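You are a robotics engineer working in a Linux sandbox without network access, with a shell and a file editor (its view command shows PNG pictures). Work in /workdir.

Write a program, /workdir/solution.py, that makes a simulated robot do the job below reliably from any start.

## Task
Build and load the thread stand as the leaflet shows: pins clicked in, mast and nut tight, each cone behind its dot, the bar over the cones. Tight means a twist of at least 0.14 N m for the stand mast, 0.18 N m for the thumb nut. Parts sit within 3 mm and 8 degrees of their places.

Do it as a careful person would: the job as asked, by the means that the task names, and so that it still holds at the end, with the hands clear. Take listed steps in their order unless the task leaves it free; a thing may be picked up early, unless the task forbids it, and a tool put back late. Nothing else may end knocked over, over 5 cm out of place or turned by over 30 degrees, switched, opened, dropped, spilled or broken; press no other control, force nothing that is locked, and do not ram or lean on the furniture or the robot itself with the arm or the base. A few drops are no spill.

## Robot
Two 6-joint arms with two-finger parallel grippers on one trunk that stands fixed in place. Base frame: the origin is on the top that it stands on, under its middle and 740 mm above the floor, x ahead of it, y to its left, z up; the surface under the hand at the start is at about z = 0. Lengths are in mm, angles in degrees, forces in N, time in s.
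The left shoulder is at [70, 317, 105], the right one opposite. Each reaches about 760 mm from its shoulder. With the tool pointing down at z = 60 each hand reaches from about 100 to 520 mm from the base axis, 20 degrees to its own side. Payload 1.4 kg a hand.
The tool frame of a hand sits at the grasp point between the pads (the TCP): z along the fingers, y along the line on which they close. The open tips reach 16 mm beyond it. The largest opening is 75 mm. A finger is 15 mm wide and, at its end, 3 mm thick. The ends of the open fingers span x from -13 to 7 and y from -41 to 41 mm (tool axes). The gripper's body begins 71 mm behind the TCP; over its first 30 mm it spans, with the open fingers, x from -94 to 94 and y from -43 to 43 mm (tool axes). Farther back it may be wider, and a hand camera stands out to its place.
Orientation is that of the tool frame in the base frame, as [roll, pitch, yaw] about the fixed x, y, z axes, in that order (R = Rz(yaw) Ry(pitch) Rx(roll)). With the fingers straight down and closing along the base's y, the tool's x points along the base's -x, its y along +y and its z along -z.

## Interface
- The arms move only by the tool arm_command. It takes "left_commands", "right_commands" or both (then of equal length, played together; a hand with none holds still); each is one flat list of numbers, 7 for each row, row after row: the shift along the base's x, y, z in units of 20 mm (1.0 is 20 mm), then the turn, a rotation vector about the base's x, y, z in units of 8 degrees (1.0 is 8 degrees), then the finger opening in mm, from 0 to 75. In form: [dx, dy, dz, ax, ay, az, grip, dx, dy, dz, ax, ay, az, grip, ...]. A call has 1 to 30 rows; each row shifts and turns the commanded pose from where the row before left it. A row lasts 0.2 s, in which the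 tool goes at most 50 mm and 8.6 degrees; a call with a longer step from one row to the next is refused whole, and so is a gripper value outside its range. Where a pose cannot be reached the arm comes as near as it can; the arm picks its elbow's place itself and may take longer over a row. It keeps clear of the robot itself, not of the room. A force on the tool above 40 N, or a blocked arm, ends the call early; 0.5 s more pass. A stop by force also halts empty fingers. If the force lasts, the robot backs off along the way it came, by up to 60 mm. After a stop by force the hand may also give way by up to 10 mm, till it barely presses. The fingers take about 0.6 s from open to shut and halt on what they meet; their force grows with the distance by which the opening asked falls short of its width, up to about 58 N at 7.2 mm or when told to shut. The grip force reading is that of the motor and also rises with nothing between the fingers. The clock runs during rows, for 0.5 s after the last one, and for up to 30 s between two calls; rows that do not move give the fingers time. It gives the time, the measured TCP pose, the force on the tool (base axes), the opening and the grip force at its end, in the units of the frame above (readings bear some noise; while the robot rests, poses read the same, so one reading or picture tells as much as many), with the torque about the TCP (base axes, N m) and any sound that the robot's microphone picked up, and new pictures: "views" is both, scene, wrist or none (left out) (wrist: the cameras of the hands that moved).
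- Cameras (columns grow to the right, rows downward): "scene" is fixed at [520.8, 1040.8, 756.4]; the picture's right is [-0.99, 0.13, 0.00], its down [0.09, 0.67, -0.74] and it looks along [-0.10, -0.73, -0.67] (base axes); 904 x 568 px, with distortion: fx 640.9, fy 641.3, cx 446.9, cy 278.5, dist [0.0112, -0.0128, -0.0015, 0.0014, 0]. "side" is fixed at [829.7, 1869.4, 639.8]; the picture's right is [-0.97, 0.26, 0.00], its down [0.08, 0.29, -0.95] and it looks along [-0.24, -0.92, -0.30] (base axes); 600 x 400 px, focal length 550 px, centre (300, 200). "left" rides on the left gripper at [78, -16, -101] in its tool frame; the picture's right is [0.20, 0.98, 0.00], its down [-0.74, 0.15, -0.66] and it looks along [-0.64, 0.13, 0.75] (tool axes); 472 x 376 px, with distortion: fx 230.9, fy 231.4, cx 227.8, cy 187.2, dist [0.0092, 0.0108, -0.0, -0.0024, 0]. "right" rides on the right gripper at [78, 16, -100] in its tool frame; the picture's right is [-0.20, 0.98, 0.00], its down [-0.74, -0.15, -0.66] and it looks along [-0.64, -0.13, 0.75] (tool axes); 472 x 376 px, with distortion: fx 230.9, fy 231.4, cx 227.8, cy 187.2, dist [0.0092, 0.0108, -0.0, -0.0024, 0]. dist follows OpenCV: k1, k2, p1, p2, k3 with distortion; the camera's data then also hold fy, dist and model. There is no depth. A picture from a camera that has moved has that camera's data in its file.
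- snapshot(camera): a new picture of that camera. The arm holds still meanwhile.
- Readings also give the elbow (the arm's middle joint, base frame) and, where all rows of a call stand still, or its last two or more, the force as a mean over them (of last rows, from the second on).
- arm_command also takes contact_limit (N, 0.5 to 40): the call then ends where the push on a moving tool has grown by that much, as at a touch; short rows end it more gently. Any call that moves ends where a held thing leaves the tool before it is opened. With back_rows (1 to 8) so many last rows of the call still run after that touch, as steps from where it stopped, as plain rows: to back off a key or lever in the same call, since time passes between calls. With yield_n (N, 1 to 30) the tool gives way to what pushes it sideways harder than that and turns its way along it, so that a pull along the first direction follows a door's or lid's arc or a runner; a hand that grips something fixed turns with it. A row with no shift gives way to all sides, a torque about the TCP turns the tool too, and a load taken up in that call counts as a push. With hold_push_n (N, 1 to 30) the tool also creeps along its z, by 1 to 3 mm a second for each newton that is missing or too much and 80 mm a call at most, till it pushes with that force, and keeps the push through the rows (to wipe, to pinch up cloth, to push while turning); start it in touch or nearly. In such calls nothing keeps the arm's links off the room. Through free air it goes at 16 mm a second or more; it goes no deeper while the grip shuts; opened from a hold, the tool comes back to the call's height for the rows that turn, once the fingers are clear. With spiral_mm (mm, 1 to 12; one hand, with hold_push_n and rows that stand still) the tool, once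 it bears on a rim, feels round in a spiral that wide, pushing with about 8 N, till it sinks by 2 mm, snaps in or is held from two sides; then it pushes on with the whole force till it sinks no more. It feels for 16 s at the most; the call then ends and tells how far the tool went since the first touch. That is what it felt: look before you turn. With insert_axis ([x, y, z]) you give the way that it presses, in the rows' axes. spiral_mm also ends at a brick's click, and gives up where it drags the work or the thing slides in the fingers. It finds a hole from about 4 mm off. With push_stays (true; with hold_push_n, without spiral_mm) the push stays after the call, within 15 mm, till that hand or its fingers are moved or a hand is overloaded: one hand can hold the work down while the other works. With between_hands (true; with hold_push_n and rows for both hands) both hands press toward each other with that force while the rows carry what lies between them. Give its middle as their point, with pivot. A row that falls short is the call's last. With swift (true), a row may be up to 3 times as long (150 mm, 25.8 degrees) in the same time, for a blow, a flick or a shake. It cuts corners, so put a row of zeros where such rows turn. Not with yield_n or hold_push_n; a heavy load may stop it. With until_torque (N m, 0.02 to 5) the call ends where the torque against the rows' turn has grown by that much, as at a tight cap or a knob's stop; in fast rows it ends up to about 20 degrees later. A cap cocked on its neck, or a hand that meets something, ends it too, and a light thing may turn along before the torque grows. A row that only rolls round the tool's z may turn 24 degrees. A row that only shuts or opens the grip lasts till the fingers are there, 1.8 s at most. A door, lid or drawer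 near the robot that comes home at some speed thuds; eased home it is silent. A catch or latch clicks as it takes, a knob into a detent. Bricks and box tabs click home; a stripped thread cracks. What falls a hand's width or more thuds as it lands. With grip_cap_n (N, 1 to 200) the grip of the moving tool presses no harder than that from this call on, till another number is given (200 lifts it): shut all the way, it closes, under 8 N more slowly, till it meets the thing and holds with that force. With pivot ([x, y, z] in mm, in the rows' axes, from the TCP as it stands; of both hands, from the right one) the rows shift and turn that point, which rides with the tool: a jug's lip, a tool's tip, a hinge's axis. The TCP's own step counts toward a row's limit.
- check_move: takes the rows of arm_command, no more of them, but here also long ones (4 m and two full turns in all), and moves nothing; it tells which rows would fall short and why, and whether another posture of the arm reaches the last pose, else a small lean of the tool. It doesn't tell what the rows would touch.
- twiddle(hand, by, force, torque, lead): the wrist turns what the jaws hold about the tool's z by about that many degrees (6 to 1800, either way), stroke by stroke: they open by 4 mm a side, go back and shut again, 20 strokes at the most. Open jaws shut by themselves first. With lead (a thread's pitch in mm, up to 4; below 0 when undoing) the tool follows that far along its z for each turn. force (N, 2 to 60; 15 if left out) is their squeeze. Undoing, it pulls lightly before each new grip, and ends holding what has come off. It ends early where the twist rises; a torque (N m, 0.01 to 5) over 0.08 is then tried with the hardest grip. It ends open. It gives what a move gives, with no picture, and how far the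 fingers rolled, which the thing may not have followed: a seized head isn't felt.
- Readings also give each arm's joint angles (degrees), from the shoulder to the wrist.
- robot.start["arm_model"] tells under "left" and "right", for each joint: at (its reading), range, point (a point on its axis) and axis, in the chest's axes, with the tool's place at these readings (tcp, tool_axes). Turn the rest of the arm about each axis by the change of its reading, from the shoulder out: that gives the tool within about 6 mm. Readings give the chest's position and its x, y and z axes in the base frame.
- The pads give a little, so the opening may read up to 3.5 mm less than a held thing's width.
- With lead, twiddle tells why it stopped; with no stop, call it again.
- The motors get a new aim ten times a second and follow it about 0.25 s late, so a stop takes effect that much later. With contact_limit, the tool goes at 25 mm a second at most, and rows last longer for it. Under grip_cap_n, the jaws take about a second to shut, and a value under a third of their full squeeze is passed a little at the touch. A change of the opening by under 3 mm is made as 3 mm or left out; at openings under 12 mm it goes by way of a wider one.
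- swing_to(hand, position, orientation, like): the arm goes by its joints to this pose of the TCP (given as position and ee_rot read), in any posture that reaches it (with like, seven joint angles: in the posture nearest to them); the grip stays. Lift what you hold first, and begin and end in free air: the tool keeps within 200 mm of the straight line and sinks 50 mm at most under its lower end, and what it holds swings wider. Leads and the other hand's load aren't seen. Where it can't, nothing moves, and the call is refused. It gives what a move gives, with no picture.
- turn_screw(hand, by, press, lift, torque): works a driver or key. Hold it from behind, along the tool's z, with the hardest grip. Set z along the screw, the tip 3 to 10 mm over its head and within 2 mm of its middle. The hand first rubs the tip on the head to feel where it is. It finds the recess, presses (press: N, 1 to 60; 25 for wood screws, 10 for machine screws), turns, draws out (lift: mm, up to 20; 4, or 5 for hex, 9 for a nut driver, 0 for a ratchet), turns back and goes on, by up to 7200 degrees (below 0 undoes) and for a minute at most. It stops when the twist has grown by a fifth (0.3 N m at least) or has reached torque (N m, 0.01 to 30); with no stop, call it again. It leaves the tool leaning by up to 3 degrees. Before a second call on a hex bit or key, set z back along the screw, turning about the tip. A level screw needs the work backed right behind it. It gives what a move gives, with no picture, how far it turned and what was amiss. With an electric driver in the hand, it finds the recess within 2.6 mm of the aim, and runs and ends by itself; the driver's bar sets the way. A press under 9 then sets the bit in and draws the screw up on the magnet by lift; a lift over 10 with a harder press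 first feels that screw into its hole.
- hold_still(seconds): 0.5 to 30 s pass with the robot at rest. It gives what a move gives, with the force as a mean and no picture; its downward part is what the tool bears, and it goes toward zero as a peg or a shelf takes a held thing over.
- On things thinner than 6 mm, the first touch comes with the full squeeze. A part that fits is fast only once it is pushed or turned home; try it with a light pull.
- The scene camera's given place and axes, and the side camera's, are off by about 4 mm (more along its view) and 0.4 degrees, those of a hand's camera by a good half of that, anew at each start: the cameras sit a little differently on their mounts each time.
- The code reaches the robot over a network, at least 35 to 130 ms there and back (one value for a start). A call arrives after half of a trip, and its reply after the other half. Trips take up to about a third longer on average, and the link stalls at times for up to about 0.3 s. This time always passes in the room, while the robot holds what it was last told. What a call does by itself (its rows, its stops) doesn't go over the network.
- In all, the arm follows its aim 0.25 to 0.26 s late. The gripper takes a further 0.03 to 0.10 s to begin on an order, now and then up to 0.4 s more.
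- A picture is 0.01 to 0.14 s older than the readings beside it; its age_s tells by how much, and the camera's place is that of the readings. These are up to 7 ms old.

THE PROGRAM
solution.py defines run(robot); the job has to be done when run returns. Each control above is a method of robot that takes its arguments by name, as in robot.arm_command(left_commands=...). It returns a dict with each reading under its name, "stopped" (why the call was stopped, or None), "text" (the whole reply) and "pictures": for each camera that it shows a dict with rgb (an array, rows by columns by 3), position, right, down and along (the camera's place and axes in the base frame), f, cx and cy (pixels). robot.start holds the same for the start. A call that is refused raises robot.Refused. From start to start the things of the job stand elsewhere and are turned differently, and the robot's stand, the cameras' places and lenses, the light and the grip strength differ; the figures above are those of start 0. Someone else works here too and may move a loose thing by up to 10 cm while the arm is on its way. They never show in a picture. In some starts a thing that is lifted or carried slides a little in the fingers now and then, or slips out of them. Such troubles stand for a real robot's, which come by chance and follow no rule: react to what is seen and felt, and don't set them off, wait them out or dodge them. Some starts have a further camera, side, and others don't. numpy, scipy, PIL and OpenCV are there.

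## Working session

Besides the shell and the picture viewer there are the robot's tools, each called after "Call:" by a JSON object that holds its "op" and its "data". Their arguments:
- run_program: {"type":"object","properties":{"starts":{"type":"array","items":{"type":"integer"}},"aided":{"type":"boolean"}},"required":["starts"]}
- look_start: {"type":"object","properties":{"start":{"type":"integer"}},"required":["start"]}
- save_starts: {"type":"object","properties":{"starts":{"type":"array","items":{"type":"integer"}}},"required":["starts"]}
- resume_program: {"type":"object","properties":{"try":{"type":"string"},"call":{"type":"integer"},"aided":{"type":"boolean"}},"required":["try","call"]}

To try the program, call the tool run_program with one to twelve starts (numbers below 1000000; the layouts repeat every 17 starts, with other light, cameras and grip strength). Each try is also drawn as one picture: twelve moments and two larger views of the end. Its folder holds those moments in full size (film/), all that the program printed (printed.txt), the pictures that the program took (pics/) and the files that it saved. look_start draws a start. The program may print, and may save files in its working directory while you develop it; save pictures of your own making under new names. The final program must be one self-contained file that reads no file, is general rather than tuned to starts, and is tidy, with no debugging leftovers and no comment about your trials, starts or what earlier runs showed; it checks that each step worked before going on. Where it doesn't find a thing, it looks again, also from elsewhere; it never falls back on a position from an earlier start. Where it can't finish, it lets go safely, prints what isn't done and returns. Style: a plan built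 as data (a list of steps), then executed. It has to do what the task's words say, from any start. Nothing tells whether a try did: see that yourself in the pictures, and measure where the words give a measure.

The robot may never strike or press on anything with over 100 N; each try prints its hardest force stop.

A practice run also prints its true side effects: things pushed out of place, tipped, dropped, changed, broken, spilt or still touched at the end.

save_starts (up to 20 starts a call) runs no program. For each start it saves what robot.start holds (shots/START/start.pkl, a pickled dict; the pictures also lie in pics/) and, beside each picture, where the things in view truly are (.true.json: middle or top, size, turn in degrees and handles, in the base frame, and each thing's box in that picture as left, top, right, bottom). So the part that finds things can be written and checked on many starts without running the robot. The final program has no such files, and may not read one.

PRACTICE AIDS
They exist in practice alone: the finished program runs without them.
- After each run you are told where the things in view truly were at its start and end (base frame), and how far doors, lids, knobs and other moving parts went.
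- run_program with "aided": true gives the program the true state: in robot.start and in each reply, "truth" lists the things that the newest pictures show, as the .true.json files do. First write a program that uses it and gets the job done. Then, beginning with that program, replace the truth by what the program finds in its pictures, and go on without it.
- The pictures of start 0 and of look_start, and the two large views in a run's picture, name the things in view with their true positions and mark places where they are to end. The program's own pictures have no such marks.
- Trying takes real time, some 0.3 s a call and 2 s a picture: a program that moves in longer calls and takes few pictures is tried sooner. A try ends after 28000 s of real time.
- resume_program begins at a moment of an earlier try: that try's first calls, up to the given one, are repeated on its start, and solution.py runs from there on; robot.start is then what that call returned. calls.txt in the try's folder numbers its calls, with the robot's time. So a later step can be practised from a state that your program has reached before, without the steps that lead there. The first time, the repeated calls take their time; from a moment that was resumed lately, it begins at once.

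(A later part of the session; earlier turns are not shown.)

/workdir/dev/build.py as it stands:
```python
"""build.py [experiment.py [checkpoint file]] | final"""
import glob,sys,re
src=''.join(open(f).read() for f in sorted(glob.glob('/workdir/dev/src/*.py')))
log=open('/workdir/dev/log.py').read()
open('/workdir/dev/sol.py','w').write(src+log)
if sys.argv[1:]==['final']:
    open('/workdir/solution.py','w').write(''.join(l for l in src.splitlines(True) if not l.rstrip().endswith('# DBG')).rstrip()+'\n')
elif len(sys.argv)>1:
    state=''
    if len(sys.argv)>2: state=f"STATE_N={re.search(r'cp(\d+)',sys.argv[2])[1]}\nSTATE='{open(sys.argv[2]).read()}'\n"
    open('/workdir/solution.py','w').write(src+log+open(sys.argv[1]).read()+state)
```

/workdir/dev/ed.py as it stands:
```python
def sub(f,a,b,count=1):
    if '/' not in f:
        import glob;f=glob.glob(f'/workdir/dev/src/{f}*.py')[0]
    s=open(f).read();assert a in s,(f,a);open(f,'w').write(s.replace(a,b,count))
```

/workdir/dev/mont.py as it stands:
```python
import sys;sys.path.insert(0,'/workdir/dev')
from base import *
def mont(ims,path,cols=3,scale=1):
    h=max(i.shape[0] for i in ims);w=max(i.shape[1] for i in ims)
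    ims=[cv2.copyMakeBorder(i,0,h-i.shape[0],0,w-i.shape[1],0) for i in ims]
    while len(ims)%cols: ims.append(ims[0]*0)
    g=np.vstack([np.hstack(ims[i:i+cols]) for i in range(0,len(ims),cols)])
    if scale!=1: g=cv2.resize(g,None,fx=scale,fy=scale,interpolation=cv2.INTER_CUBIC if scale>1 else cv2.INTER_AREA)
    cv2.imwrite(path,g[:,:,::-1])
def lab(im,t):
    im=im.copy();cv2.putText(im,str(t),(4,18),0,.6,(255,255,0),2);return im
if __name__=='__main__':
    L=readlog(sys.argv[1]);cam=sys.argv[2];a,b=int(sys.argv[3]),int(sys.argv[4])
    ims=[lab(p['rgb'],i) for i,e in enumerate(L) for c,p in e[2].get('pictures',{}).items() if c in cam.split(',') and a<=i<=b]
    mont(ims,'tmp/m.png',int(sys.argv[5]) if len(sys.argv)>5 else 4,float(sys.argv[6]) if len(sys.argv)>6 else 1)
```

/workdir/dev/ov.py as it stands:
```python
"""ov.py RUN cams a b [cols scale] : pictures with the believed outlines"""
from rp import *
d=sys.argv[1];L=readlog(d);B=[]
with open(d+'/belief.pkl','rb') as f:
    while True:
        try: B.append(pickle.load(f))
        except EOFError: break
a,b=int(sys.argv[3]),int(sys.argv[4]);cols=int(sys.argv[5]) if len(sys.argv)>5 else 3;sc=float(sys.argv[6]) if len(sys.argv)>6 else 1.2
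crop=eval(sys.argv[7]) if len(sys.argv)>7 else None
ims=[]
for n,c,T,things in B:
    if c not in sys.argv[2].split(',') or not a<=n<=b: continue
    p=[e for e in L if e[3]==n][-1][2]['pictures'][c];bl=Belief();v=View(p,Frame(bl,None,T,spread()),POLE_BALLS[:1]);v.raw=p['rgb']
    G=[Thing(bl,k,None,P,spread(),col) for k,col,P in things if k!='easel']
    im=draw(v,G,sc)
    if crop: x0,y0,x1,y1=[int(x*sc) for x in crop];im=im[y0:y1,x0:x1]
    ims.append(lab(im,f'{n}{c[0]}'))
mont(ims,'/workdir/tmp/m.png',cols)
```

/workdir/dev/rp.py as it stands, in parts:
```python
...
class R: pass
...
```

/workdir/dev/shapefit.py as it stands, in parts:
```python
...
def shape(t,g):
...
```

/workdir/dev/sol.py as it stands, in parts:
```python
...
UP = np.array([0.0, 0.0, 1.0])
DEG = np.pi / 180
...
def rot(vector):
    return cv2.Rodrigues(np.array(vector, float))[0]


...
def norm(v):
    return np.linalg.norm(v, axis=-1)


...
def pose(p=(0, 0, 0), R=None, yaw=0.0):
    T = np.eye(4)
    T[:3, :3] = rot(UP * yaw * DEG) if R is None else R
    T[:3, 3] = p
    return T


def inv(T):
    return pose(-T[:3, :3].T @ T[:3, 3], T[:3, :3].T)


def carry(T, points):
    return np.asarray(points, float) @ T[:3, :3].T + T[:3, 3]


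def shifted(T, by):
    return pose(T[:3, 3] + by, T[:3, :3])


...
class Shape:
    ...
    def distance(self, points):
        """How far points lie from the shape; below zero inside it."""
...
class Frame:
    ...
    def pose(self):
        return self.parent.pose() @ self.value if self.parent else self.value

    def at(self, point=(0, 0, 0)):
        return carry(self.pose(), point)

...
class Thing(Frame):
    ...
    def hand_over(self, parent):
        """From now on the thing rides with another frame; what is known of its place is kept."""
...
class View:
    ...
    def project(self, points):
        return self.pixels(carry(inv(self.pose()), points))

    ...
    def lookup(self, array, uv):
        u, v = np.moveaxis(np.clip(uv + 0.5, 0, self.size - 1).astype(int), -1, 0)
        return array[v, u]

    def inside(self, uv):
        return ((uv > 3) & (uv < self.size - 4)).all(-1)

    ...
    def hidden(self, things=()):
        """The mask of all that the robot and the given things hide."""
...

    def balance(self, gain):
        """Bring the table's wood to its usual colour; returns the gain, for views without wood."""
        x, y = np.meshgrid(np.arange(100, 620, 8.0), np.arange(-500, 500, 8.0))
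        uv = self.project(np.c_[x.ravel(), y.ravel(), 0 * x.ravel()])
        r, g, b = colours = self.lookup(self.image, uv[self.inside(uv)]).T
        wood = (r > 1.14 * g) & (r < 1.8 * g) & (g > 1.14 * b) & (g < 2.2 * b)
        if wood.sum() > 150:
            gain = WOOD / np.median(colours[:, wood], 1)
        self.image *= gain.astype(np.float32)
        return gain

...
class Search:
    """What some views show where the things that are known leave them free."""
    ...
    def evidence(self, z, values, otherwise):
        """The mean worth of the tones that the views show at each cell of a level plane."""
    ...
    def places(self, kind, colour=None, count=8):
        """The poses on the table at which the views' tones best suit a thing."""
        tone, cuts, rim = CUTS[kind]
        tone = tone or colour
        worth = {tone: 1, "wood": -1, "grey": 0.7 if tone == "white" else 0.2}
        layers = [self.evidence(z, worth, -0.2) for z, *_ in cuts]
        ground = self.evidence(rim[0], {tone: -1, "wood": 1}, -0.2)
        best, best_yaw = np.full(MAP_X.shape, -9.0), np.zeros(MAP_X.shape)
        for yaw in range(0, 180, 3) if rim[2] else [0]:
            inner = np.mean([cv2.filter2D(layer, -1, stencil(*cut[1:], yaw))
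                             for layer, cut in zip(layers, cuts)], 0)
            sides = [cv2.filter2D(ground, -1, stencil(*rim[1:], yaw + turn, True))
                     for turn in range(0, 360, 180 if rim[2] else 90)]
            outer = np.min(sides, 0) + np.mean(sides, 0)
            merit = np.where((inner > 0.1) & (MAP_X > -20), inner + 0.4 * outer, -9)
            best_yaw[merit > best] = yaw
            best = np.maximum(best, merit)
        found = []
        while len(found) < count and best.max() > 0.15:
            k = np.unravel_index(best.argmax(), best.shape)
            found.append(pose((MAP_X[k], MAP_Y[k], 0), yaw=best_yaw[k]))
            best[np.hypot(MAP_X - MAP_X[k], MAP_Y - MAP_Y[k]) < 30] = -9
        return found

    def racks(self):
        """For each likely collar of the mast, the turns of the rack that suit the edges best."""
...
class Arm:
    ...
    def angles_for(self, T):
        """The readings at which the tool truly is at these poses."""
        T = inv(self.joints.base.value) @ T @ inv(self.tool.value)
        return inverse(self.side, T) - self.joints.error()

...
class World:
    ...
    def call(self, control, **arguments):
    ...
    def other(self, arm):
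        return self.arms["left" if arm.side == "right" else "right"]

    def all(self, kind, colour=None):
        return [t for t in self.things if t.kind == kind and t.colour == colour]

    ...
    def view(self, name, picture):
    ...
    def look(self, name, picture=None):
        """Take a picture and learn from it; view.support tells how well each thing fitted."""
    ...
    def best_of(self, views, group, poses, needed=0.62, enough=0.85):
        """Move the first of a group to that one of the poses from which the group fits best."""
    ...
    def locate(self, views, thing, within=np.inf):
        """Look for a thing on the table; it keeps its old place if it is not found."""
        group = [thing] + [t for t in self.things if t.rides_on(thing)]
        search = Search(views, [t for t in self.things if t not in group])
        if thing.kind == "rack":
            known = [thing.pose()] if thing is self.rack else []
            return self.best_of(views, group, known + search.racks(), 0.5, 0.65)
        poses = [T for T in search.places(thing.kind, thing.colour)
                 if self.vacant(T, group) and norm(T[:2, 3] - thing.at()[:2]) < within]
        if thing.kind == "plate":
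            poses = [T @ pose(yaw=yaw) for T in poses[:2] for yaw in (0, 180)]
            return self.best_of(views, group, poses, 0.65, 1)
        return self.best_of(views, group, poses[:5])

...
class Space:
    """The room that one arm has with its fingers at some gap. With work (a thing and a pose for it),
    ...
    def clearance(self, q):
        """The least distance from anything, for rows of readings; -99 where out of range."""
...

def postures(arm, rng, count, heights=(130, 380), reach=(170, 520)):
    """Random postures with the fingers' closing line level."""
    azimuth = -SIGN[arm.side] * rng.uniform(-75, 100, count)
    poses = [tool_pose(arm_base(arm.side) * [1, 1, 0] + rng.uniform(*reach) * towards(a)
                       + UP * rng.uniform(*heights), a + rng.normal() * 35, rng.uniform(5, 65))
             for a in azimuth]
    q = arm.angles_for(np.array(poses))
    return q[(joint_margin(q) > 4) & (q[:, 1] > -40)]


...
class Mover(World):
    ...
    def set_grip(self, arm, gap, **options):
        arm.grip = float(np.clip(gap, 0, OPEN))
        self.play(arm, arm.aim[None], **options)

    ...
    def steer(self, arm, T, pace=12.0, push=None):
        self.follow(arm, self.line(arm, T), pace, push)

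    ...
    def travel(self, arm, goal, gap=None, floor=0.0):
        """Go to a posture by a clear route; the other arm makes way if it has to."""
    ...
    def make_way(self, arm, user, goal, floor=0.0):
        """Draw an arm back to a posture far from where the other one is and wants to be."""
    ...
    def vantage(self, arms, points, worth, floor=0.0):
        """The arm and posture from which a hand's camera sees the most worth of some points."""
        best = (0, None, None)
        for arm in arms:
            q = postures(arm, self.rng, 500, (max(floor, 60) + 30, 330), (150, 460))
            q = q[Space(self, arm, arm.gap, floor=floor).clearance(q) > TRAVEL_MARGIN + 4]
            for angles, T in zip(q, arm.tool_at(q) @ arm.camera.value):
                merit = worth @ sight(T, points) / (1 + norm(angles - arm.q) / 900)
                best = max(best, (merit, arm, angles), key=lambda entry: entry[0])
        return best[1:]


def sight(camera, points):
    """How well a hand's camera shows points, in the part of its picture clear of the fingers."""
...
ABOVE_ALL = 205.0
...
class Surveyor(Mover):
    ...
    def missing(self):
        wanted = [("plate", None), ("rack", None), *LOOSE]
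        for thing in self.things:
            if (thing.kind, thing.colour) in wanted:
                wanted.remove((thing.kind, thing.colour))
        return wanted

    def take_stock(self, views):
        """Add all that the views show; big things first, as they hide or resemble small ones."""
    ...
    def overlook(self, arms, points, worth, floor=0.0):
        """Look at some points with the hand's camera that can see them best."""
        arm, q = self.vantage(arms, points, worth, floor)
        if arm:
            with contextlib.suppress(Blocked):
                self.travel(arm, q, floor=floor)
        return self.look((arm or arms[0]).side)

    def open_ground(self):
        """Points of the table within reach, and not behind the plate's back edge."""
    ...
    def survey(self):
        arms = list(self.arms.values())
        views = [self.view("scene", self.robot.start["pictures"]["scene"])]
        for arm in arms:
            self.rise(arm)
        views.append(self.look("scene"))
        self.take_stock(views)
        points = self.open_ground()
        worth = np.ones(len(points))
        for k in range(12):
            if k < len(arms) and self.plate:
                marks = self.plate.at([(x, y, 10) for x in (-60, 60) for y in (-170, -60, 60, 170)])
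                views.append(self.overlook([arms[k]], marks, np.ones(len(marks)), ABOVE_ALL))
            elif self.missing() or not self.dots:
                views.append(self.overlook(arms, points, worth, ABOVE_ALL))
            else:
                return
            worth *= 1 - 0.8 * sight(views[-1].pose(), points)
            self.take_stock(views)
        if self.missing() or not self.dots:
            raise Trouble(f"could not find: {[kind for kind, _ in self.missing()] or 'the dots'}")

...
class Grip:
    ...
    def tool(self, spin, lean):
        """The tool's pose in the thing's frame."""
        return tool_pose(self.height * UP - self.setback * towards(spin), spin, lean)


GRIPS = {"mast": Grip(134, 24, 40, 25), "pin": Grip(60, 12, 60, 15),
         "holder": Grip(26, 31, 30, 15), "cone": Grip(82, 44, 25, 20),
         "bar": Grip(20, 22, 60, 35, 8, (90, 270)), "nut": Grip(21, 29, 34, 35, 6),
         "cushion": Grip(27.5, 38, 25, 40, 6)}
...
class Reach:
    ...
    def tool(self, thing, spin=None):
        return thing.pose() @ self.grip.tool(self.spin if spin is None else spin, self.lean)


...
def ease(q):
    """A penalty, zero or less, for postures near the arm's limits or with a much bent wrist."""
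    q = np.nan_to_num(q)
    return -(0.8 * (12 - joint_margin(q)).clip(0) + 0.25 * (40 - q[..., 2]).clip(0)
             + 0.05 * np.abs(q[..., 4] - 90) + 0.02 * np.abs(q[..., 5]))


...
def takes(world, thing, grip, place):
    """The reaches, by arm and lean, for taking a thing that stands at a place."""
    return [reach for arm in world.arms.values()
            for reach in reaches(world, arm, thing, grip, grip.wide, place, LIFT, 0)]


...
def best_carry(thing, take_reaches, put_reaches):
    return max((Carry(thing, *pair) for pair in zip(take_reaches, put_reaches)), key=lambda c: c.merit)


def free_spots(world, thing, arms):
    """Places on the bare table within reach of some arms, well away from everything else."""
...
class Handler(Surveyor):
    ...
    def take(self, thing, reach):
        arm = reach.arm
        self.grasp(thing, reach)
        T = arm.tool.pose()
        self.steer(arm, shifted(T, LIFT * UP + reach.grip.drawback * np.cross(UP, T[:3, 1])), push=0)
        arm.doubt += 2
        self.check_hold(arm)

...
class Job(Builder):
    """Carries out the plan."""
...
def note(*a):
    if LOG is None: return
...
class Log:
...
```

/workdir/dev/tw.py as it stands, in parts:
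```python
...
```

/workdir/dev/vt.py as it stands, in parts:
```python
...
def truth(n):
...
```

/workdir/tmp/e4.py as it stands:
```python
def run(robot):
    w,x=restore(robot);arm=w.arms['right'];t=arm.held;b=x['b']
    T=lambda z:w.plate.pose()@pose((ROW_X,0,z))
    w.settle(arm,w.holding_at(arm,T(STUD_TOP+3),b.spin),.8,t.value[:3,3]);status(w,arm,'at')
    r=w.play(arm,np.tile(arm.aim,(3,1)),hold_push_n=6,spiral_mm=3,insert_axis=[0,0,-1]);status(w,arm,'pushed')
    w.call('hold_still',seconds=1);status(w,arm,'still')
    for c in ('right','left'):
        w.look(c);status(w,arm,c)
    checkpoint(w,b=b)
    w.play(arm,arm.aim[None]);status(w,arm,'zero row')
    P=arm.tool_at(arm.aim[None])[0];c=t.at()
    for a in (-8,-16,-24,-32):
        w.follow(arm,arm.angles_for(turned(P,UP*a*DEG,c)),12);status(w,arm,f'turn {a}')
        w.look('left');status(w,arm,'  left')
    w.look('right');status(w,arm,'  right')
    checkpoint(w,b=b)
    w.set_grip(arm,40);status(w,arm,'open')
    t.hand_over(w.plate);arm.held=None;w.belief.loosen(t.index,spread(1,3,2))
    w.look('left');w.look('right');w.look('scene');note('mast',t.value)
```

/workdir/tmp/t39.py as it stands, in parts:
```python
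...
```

View /workdir/tmp/m.png

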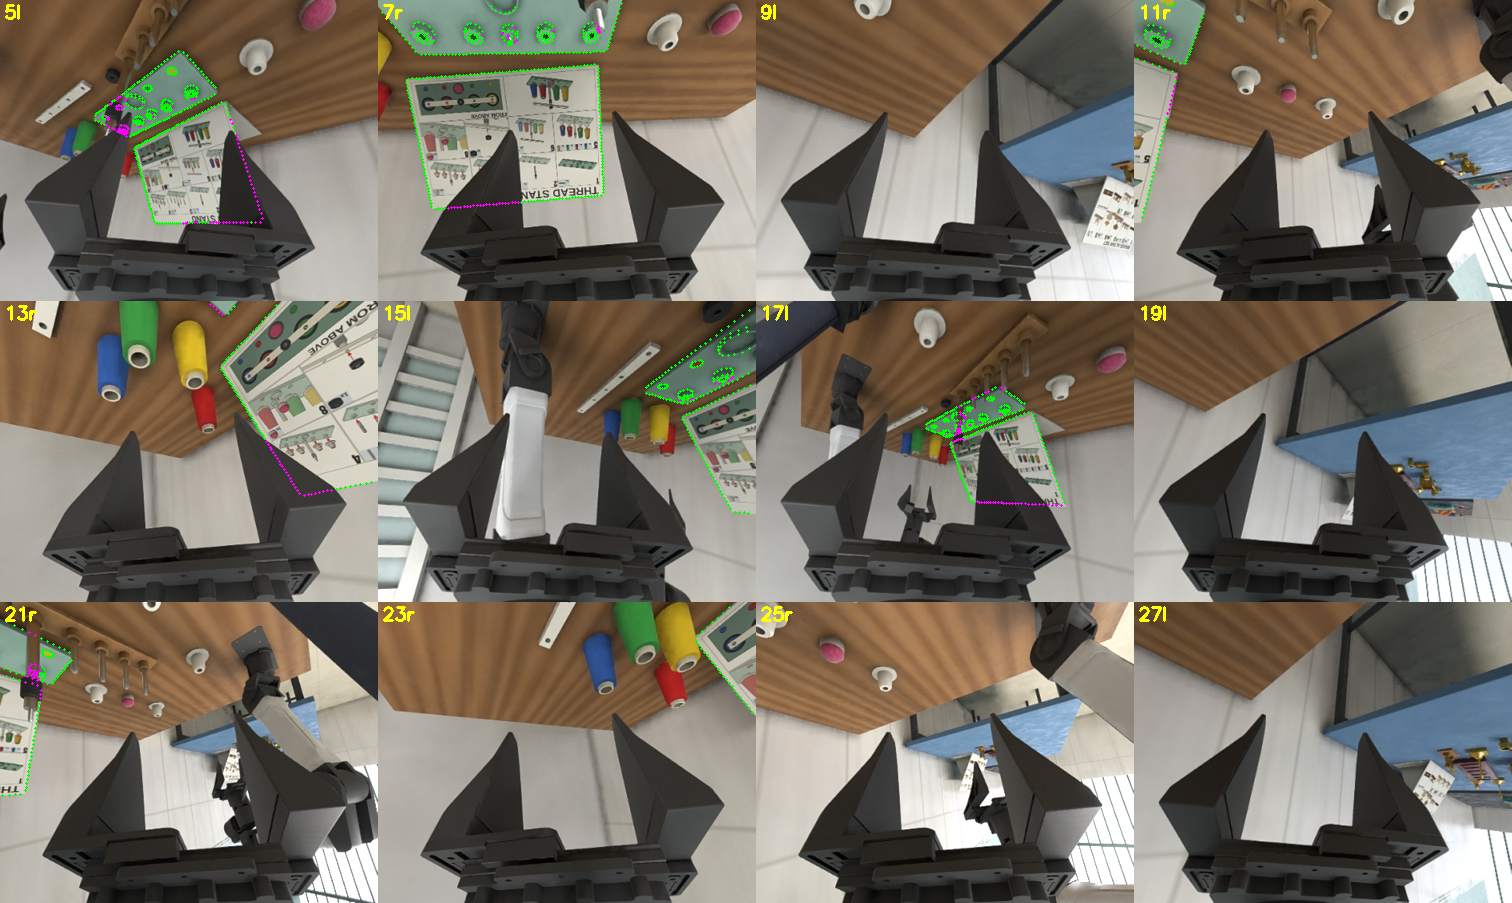

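```bash
cd /workdir && python3 dev/ov.py runs/020_start12 scene 3 3 1 1.0; cp tmp/m.png tmp/m1.png; python3 dev/ov.py runs/020_start12 left,right 5 27 4 0.7; cat tmp/plan.txt
```

```text
0 y199 mas:l25/4 pin:l15/4 pin:l10/3 pin:l15/2 pin:l15/4 hol:l30/5 hol:l10/2 hol:l15/4 hol:l35/4 con:l20/1 con:r45/3 con:l30/5 con:l20/6 bar:l20/-14> bar:l35/7 nut:l35/7 cus:l55/-18> cus:l45/9 35s
```

View /workdir/tmp/m1.png

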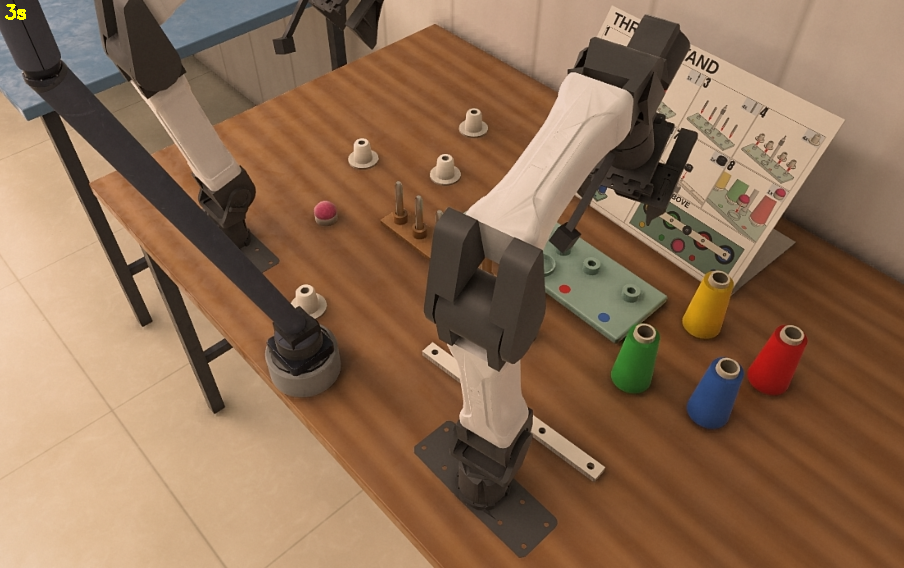

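View /workdir/tmp/m.png

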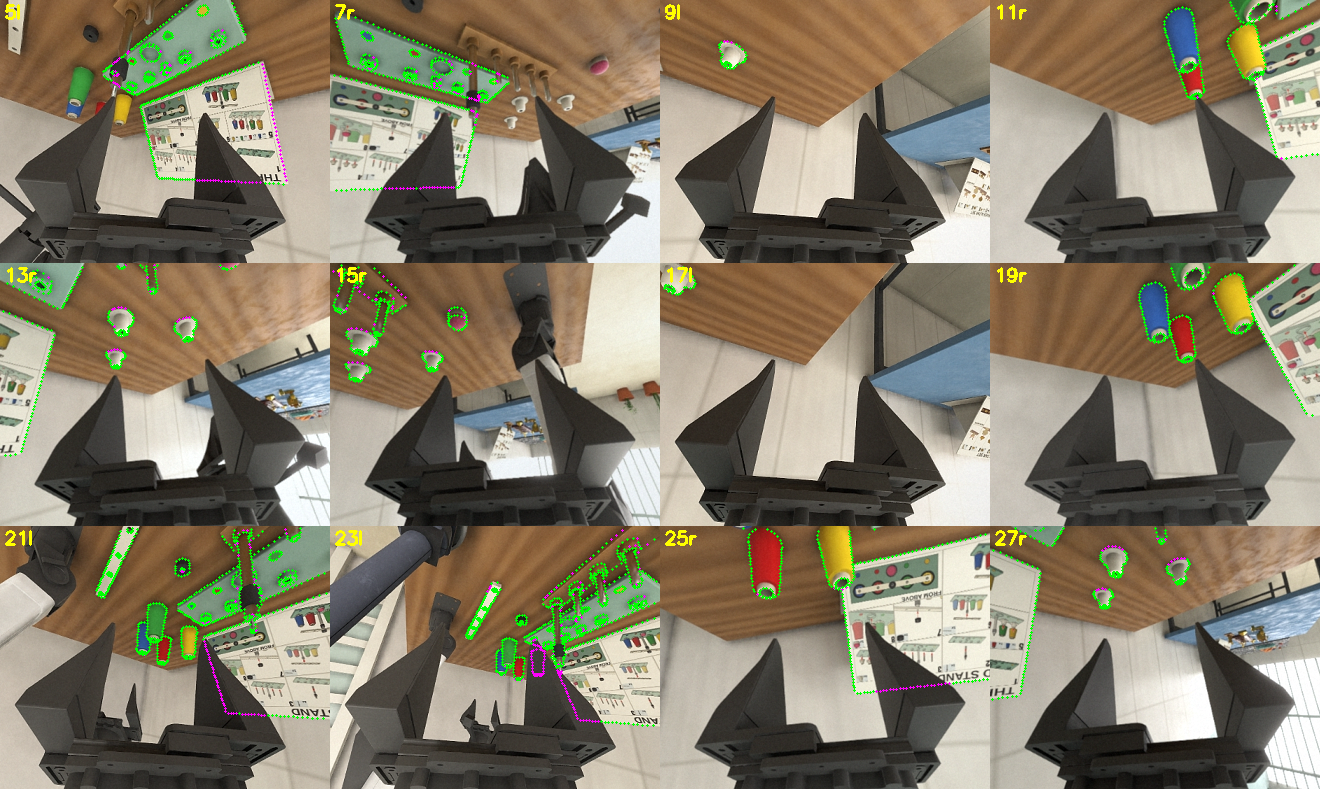

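```bash
cd /workdir && python3 - <<'EOF'
import sys;sys.path.insert(0,'dev')
from ed import sub
sub('60','''def postures(arm, rng, count, heights=(130, 380), reach=(170, 520)):''','''def postures(arm, rng, count, heights=(130, 380), reach=(170, 520), pitches=(5, 65)):''')
sub('60','''a + rng.normal() * 35, rng.uniform(5, 65))''','''a + rng.normal() * 35, rng.uniform(*pitches))''')
sub('60','''(max(floor, 60) + 30, 330), (150, 460))''','''(max(floor, 60) + 30, 330), (130, 460), (-20, 50))''')
sub('65','''        points = self.open_ground()
        worth = np.ones(len(points))
        for k in range(12):
''','''        points = self.open_ground()
        worth = np.exp(-(norm(points - (300, 0, 0)) / 550) ** 2) * (1 - 0.8 * views[-1].shows(points))
        for k in range(14):
''')
sub('65','''            worth *= 1 - 0.8 * sight(views[-1].pose(), points)
''','''            worth *= 1 - 0.8 * sight(views[-1].pose(), points)
''')
sub('40','''    def balance(self, gain):''','''    def shows(self, points):
        """Which points lie in the picture, well clear of the robot."""
        uv = self.project(points)
        return self.inside(uv) & (self.lookup(cv2.dilate(self.hidden(), np.ones((31, 31))), uv) == 0)

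    def balance(self, gain):''')
sub('45','''        ground = self.evidence(rim[0], {tone: -1, "wood": 1}, -0.2)
''','''        ground = self.evidence(rim[0], {tone: -1, "wood": 1}, 1 if rim[0] else -0.2)
''')
sub('50','''        search = Search(views, [t for t in self.things if t not in group])
        if thing.kind == "rack":
            known = [thing.pose()] if thing is self.rack else []
            return self.best_of(views, group, known + search.racks(), 0.5, 0.65)
''','''        if thing.kind == "rack":
            known = [thing.pose()] if thing is self.rack else []
            return self.best_of(views, group, known + Search(views, []).racks(), 0.5, 0.65)
        search = Search(views, [t for t in self.things if t not in group])
''')
EOF
python3 dev/build.py;  OMP_NUM_THREADS=1 python3 tmp/t39.py runs/020_start11 17 2>&1 | cut -c1-330; ls tmp/*.py | head -60; cat tmp/plan.txt
```

```text
[307.0, -104.0, 103.0] -80.0
3 scene ['cushion']
5 left []
7 right []
9 left []
11 right []
13 right []
15 left []
17 left []
tmp/e1.py
tmp/e10.py
tmp/e11.py
tmp/e12.py
tmp/e13.py
tmp/e2.py
tmp/e3.py
tmp/e4.py
tmp/e5.py
tmp/e6.py
tmp/e7.py
tmp/e8.py
tmp/e9.py
tmp/fing.py
tmp/lst.py
tmp/p1.py
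tmp/p2.py
tmp/p3.py
tmp/solution_020.py
tmp/st.py
tmp/t.py
tmp/t1.py
tmp/t10.py
tmp/t11.py
tmp/t12.py
tmp/t13.py
tmp/t14.py
tmp/t15.py
tmp/t16.py
tmp/t17.py
tmp/t18.py
tmp/t19.py
tmp/t2.py
tmp/t20.py
tmp/t21.py
tmp/t22.py
tmp/t23.py
tmp/t24.py
tmp/t25.py
tmp/t26.py
tmp/t27.py
tmp/t3.py
tmp/t30.py
tmp/t31.py
tmp/t32.py
tmp/t33.py
tmp/t34.py
tmp/t35.py
tmp/t36.py
tmp/t37.py
tmp/t38.py
tmp/t39.py
tmp/t4.py
tmp/t5.py
tmp/t6.py
tmp/t7.py
tmp/t8.py
tmp/t9.py
0 y199 mas:l25/4 pin:l15/4 pin:l10/3 pin:l15/2 pin:l15/4 hol:l30/5 hol:l10/2 hol:l15/4 hol:l35/4 con:l20/1 con:r45/3 con:l30/5 con:l20/6 bar:l20/-14> bar:l35/7 nut:l35/7 cus:l55/-18> cus:l45/9 35s
10 y-149 mas:r25/4 pin:r15/4 pin:r15/3 pin:r10/1 pin:r15/4 hol:l25/5 hol:r15/5 hol:r5/3 hol:r20/6 con:r35/4> con:l40/4 con:r30/3 con:r30/5 con:r20/6 bar:l35/6> bar:r35/7 nut:r35/6 cus:r45/9 18s
14 y-197 mas:r25/4 pin:r15/4 pin:r15/3 pin:r10/1 pin:r15/4 hol:r20/5 hol:l45/3 hol:r5/4 hol:r20/6 con:r20/0 con:r30/2 con:r20/6 con:r20/6 bar:r35/5 nut:r35/8 cus:r45/10 15s
```

```bash
cd /workdir && cat > tmp/t40.py <<'EOF'
import sys;sys.path.insert(0,'/workdir/dev')
from tw import *
for n in map(int,sys.argv[1:]):
    r=R();r.start=pickle.load(open(f'/workdir/shots/{n}/start.pkl','rb'));w=Job(r);t0=time.time()
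    V=[w.view('scene',r.start['pictures']['scene'])];w.take_stock(V)
    TR=truth(n);bad=[]
    for t in w.things:
        c=[o['centre'] for o in TR if KIND.get(o['name'])==t.kind]
        if t.kind in ('plate','rack','easel','leaflet'): continue
        d=min([norm(np.array(x[:2])-t.at()[:2]) for x in c] or [999])
        if d>25: bad.append((t.kind,round(d)))
    print(n,'miss',[k for k,_ in w.missing()][:4],'bad',bad,'%.0fs'%(time.time()-t0),flush=True)
EOF
ls shots | sort -n | tr '\n' ' '; OMP_NUM_THREADS=1 timeout 560 python3 tmp/t40.py $(ls shots | sort -n) 2>&1 | tr '\n' ';'
```

```text
0 1 2 3 4 5 6 7 8 9 10 11 12 13 14 15 16 17 18 19 20 21 22 23 24 25 26 27 28 29 30 31 32 33 34 51 68 0 miss [] bad [] 4s;1 miss [] bad [] 4s;2 miss ['holder', 'holder'] bad [] 3s;3 miss ['cone', 'nut', 'cushion'] bad [] 3s;4 miss ['holder', 'holder'] bad [] 4s;5 miss ['nut'] bad [] 4s;6 miss ['holder', 'holder', 'holder', 'holder'] bad [] 3s;7 miss ['holder', 'holder', 'cone'] bad [] 4s;8 miss ['holder', 'holder', 'cone'] bad [] 3s;9 miss ['holder', 'holder', 'holder', 'cushion'] bad [] 4s;10 miss ['holder', 'cone', 'cushion'] bad [] 4s;11 miss ['cushion'] bad [] 3s;12 miss ['holder', 'nut'] bad [] 4s;13 miss ['holder', 'holder', 'cone'] bad [] 4s;14 miss ['bar'] bad [] 4s;15 miss ['holder', 'holder', 'holder', 'bar'] bad [] 4s;16 miss [] bad [] 3s;17 miss [] bad [] 4s;18 miss ['nut'] bad [] 3s;19 miss ['holder', 'cone', 'nut', 'cushion'] bad [] 3s;20 miss ['cone', 'cone'] bad [] 4s;21 miss [] bad [] 4s;22 miss ['holder'] bad [] 4s;23 miss ['cone', 'cone'] bad [] 4s;24 miss ['holder', 'holder', 'holder'] bad [] 3s;25 miss ['holder', 'holder', 'cone', 'cushion'] bad [] 3s;26 miss ['holder', 'cone', 'cushion'] bad [] 3s;27 miss ['cone', 'cushion'] bad [] 4s;28 miss ['holder', 'cushion']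 bad [] 4s;29 miss ['plate', 'rack', 'holder', 'holder'] bad [] 1s;30 miss ['holder', 'holder', 'holder', 'cone'] bad [] 3s;31 miss ['holder', 'holder'] bad [] 4s;32 miss ['rack', 'holder', 'holder', 'holder'] bad [] 2s;33 miss ['nut'] bad [] 4s;34 miss [] bad [] 4s;51 miss [] bad [] 3s;68 miss [] bad [] 3s;
```

```bash
cd /workdir && cat tmp/plan.txt | cut -c1-260; python3 dev/ov.py runs/020_start8 left,right,scene 441 452 3 1.0; cat dev/vt.py | head -70
```

```text
0 y199 mas:l25/4 pin:l15/4 pin:l10/3 pin:l15/2 pin:l15/4 hol:l30/5 hol:l10/2 hol:l15/4 hol:l35/4 con:l20/1 con:r45/3 con:l30/5 con:l20/6 bar:l20/-14> bar:l35/7 nut:l35/7 cus:l55/-18> cus:l45/9 35s
10 y-149 mas:r25/4 pin:r15/4 pin:r15/3 pin:r10/1 pin:r15/4 hol:l25/5 hol:r15/5 hol:r5/3 hol:r20/6 con:r35/4> con:l40/4 con:r30/3 con:r30/5 con:r20/6 bar:l35/6> bar:r35/7 nut:r35/6 cus:r45/9 18s
14 y-197 mas:r25/4 pin:r15/4 pin:r15/3 pin:r10/1 pin:r15/4 hol:r20/5 hol:l45/3 hol:r5/4 hol:r20/6 con:r20/0 con:r30/2 con:r20/6 con:r20/6 bar:r35/5 nut:r35/8 cus:r45/10 15s
1 y-103 mas:r25/4 pin:l15/4 pin:r15/3 pin:r10/1 pin:r15/4 hol:l20/6 hol:l45/3 hol:r35/1 hol:r15/6 con:r20/6> con:l35/3 con:r30/3 con:r35/4 con:r20/6 bar:l35/7> bar:r35/5 nut:r40/7 cus:r45/9 17s
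2 y-151 mas:r25/4 pin:r15/4 pin:r15/3 pin:r55/1 pin:r15/4 hol:l20/6 hol:l45/3 hol:r5/4 hol:r35/4 con:r40/4> con:l40/4 con:r30/3 con:r25/6 con:r20/6 bar:r35/5 nut:r35/7 cus:r45/9 16s
3 y-51 mas:r25/4 pin:l15/4 pin:r20/2 pin:r55/1 pin:r15/4 hol:l15/6 hol:l35/3 hol:r50/0 hol:l45/3 con:l50/3 con:r30/3 con:r40/4 con:r20/6 bar:l40/6 nut:r35/7 cus:r45/8 15s
4 y-105 mas:r25/4 pin:l15/4 pin:r15/3 pin:r55/1 pin:r15/4 hol:l15/6 hol:l45/3 hol:r50/3> hol:r5/3 hol:r15/6 con:r20/6> con:l35/4 con:r30/3 con:r30/5 con:r20/6 bar:r30/4 nut:r35/6 cus:r40/8 18s
5 y-104 mas:r25/4 pin:l15/4 pin:r15/3 pin:r55/1 pin:r15/4 hol:l15/5 hol:l35/3 hol:r40/2 hol:r15/6 con:r40/4> con:l35/3 con:r30/3 con:r35/4 con:r20/6 bar:r35/4 nut:r35/7 cus:r45/8 17s
6 y1 mas:l30/4 pin:l15/4 pin:l55/1 pin:r55/1 pin:r15/4 hol:l15/6 hol:l35/2 hol:l15/6> hol:r35/2 hol:l40/4 con:l40/3 con:r30/3 con:r45/3 con:r20/6 bar:l35/7 nut:r40/7 cus:r45/8 30s
7 y-97 mas:r25/4 pin:l15/4 pin:r15/3 pin:r55/1 pin:r15/4 hol:l15/6 hol:l45/3 hol:r50/1 hol:r30/5 con:r35/4> con:l35/4 con:r30/3 con:r35/4 con:r20/6 bar:r30/4 nut:r35/7 cus:r45/8 15s
import sys;sys.path.insert(0,'/workdir/dev')
import json,glob,pickle,time
from sol import *
from base import readlog
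from mont import mont,lab
np.set_printoptions(precision=2,suppress=True,linewidth=170)
KIND={'cone holder':'holder','overlock cone':'cone','guide bar':'bar','pin cushion':'cushion','spool pin':'pin','stand mast':'mast','thumb nut':'nut'}
def truth(n):
    out=[]
    for f in glob.glob(f'/workdir/shots/{n}/pics/*.true.json'):
        for t in json.load(open(f))['things']:
            if not any(o['name']==t['name'] and norm(np.array(o['centre'])-t['centre'])<3 for o in out): out.append(t)
    return out
class H:
    def __init__(s,b,side,start):
        s.side=side;s.joints=Joints(b,side,s.rd(start));s.take(start)
        s.tool=Frame(b,s.joints,pose(),spread(3,3,3,3))
        s.mount=Frame(b,s.tool,inv(s.joints.pose())@camera_pose(start['pictures'][side]),spread(2,3.5,.25,.25))
    def rd(s,r): return inverse(s.side,pose(r[s.side+'_position'],Rotation.from_euler('xyz',r[s.side+'_ee_rot'],degrees=True).as_matrix()))[0]
    def take(s,r):
        s.q=s.rd(r);s.gap=r[s.side+'_finger_gap'];s.joints.update(s.q)
    def balls(s):
        T,p,a=forward(s.side,s.q);hb=hand_balls(s.side,s.gap)
        return np.vstack([np.c_[carry(s.tool.pose(),hb[:,:3]),hb[:,3]],link_balls(p,a,s.side)[0],foot_balls(s.side)])
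def draw(view,things,scale=3,others=None,im=None):
    if im is None: im=cv2.resize(view.raw,None,fx=scale,fy=scale,interpolation=cv2.INTER_CUBIC)
    for t in things:
        e=Edges(view,[t],[o for o in (others or things) if o.shape])
        if not len(e): continue
        uv=view.project(e.points());_,off,w=e.search(2)
        for p,o,ww in zip(uv,off,w):
            c=(0,255,0) if abs(o)<1.1 and ww>.3 else (255,0,255)
            cv2.circle(im,tuple(((p+.5)*scale-.5).round().astype(int).tolist()),1,c,-1)
    return im
def mkview(pic,name,hands,fixed):
    if name in hands:
        h=hands[name];o=hands['left' if name=='right' else 'right']
        v=View(pic,h.mount,np.vstack([o.balls(),POLE_BALLS]))
        v.cover([carry(h.tool.pose(),p) for p in hand_outlines(name,h.gap)])
    else:
        v=View(pic,fixed[name],np.vstack([h.balls() for h in hands.values()]+[POLE_BALLS]))
    v.raw=pic['rgb'];v.balance(np.ones(3));return v
def setup(start):
    b=Belief();hands={s:H(b,s,start) for s in SIGN}
    fixed={n:Frame(b,None,camera_pose(p),spread(4,6,.4,.4)) for n,p in start['pictures'].items() if n not in SIGN}
    return b,hands,fixed
```

View /workdir/tmp/m.png

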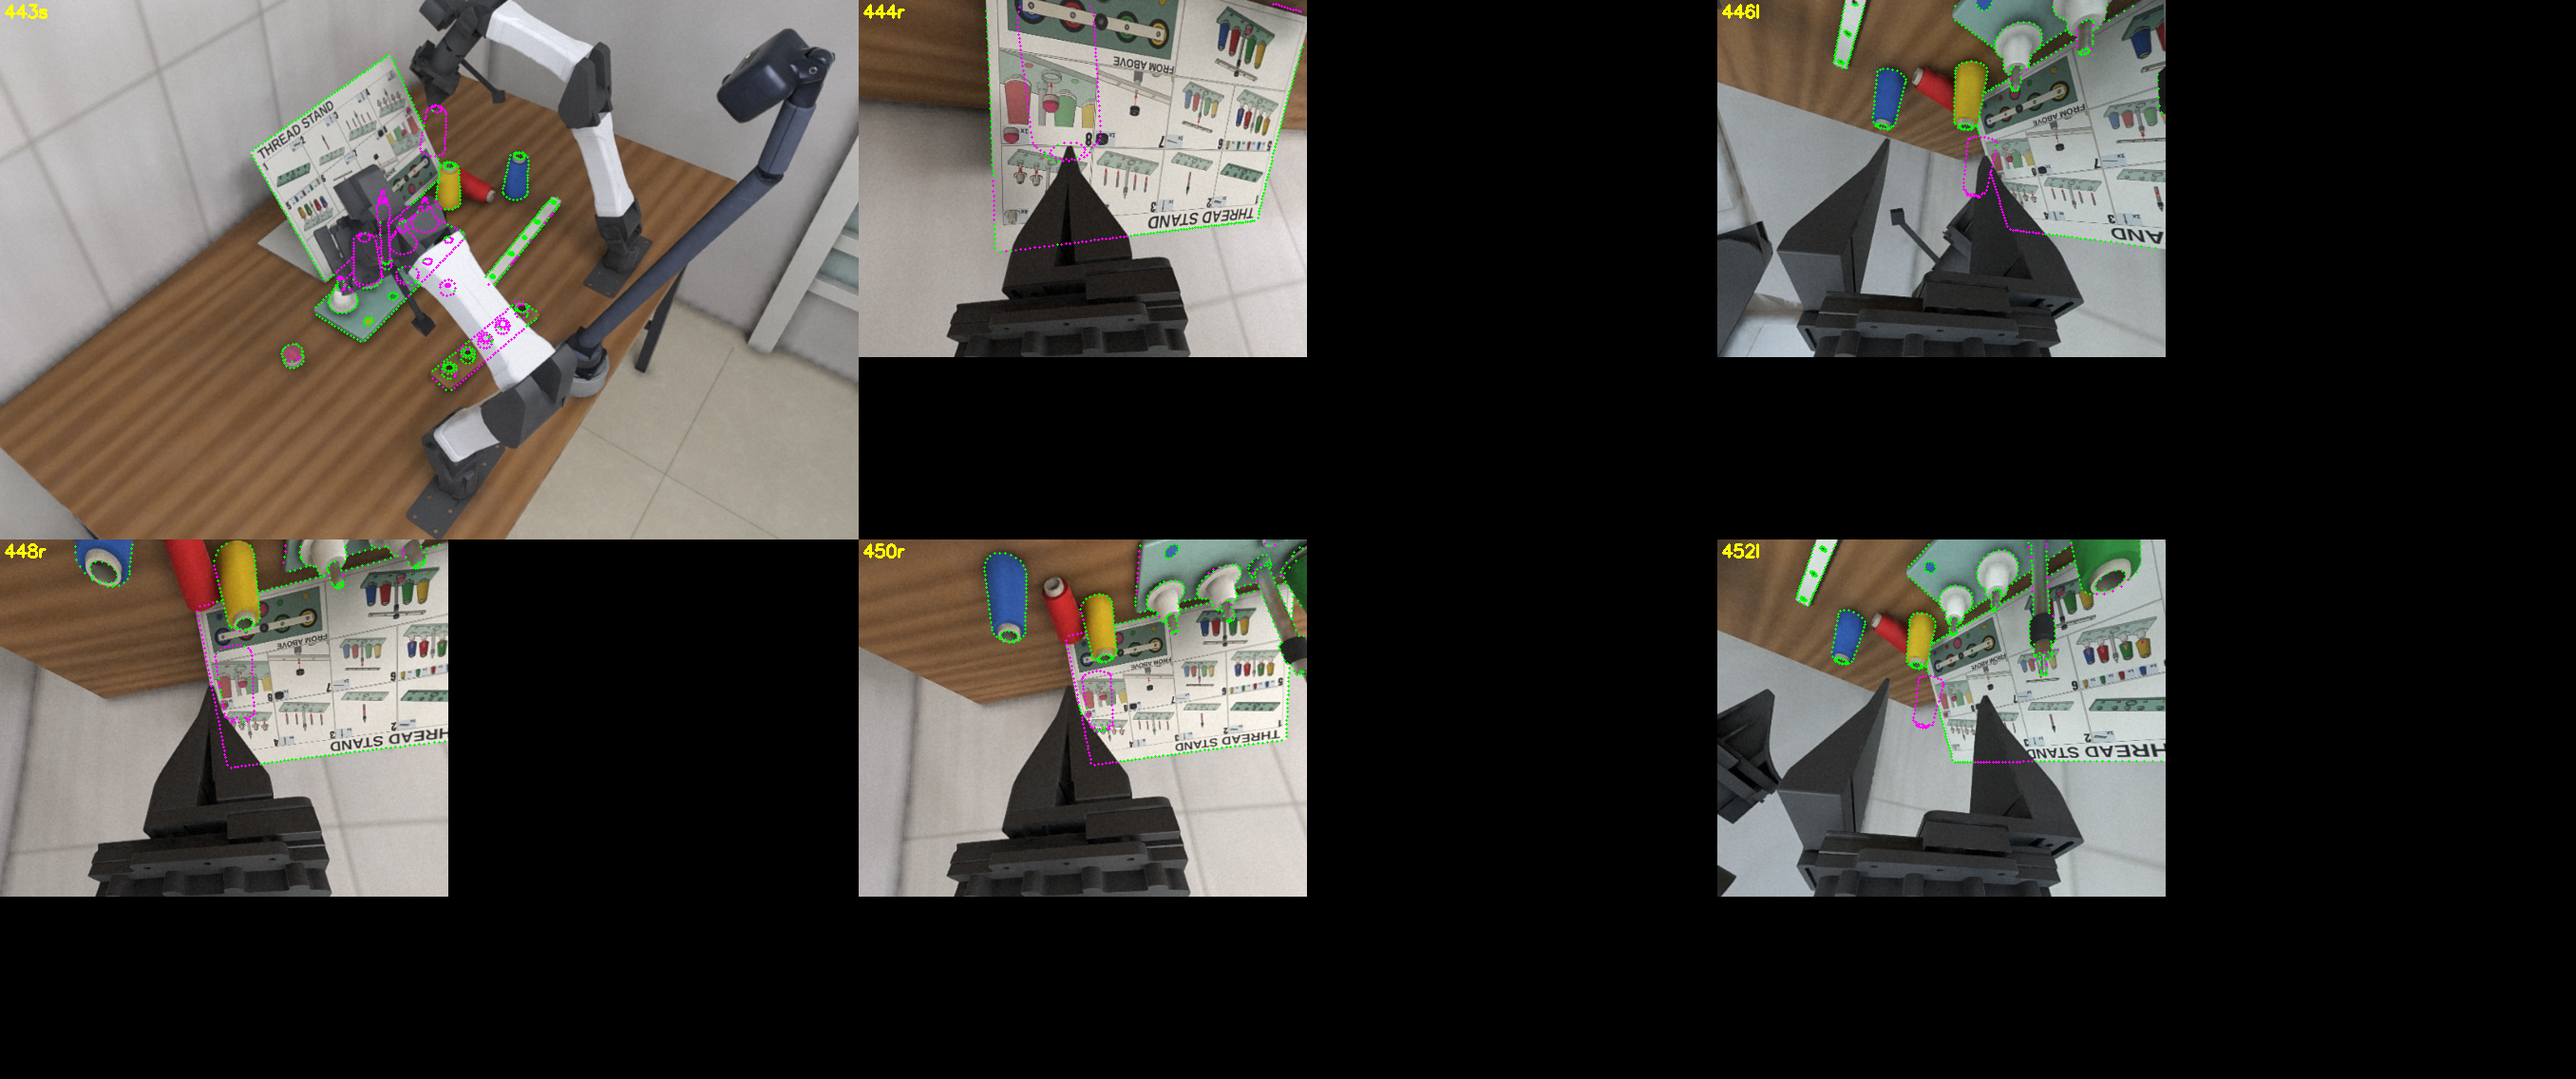

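```bash
cd /workdir && cat > tmp/e14.py <<'EOF'
import traceback
def drop(w,thing,tilt):
    c=best_carry(thing,takes(w,thing,GRIPS[thing.kind],thing),takes(w,thing,GRIPS[thing.kind],thing))
    arm=c.take.arm;w.take(thing,c.take)
    for spot in free_spots(w,thing,[arm]):
        if min(o.shape.distance(carry(inv(o.pose()),[spot.pose()[:3,3]]))[0] for o in w.things if o is not thing)<95: continue
        T=spot.pose()@pose((0,0,40),rot((tilt*DEG,0,0)))
        qs=arm.angles_for(np.array([T@pose(yaw=y)@inv(thing.value) for y in range(0,360,10)]))
        m=np.minimum(Space(w,arm,arm.gap).clearance(qs),20)+ease(qs)
        if m.max()>12: break
    w.travel(arm,qs[m.argmax()]);w.set_grip(arm,75);w.call('hold_still',seconds=1.5)
    thing.hand_over(w.table);arm.held=None
    at=thing.at()*[1,1,0];note('DROPPED',thing.name,at)
    w.things.remove(thing)
    w.steer(arm,shifted(arm.tool.pose(),60*UP));w.make_way(arm,w.other(arm),w.other(arm).q)
    w.look('scene')
    pts=np.array([at+(x,y,0) for x in (-80,0,80) for y in (-80,0,80)])
    for a in w.arms.values(): w.overlook([a],pts,np.ones(9),ABOVE_ALL)
def run(robot):
    r=Log(robot);w=r.w=Job(r)
    try:
        w.survey();note('SURVEYED')
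        for thing in (w.all('pin')[-1],w.all('mast')[0],w.all('cone','green')[0]):
            drop(w,thing,25)
    except Exception as e:
        note('FAIL',traceback.format_exc());print('FAIL',repr(e))
EOF
python3 dev/build.py tmp/e14.py; cat tmp/plan.txt | cut -c1-260 | tail -7
```

```text
7 y-97 mas:r25/4 pin:l15/4 pin:r15/3 pin:r55/1 pin:r15/4 hol:l15/6 hol:l45/3 hol:r50/1 hol:r30/5 con:r35/4> con:l35/4 con:r30/3 con:r35/4 con:r20/6 bar:r30/4 nut:r35/7 cus:r45/8 15s
8 y13 mas:r30/4 pin:l15/4 pin:l55/1 pin:r55/1 pin:r15/4 hol:l15/6 hol:l35/2 hol:r35/2 hol:l40/4 con:l40/3 con:r30/3 con:l55/2 con:r20/6 bar:l35/7 nut:l40/7 cus:l45/8 15s
9 y-151 mas:r25/4 pin:l15/4 pin:r15/3 pin:r10/1 pin:r15/4 hol:l20/6 hol:l45/3 hol:r45/1 hol:r15/6 con:r20/0 con:r30/2 con:r25/6 con:r20/6 bar:r35/4 nut:r35/7 cus:r40/8 15s
11 y-205 mas:r25/4 pin:r15/4 pin:r15/3 pin:r10/2 pin:r15/4 hol:l30/4 hol:r15/5 hol:r5/4 hol:r25/5 con:r20/5 con:r35/2 con:r20/6 con:r20/6 bar:r35/5 nut:r35/8 cus:r45/10 15s
12 y-102 mas:r25/4 pin:l15/4 pin:r15/3 pin:r10/1 pin:r15/4 hol:l15/6 hol:l45/3 hol:r40/2 hol:r15/6 con:r20/6> con:l35/4 con:r30/3 con:r30/5 con:r20/6 bar:l35/6> bar:r35/7 NUT! cus:r45/9 16s
13 y-107 mas:r25/4 pin:l15/4 pin:r15/3 pin:r55/1 pin:r15/4 hol:l15/6 hol:r15/5 hol:r35/2 hol:r25/5 con:r40/4> con:l35/3 con:r30/3 con:r30/5 con:r20/6 bar:l40/4> bar:r35/7 nut:r35/7 cus:l45/8 16s
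15 y-89 mas:r25/4 pin:l15/4 pin:r15/3 pin:r10/1 pin:r15/4 hol:l15/6 hol:r15/6 hol:r45/-4> hol:r35/2 hol:r35/4 con:r20/6> con:l35/3 con:r30/3 con:r30/5 con:r20/6 bar:r30/4 nut:r35/6 cus:r45/9 18s
```

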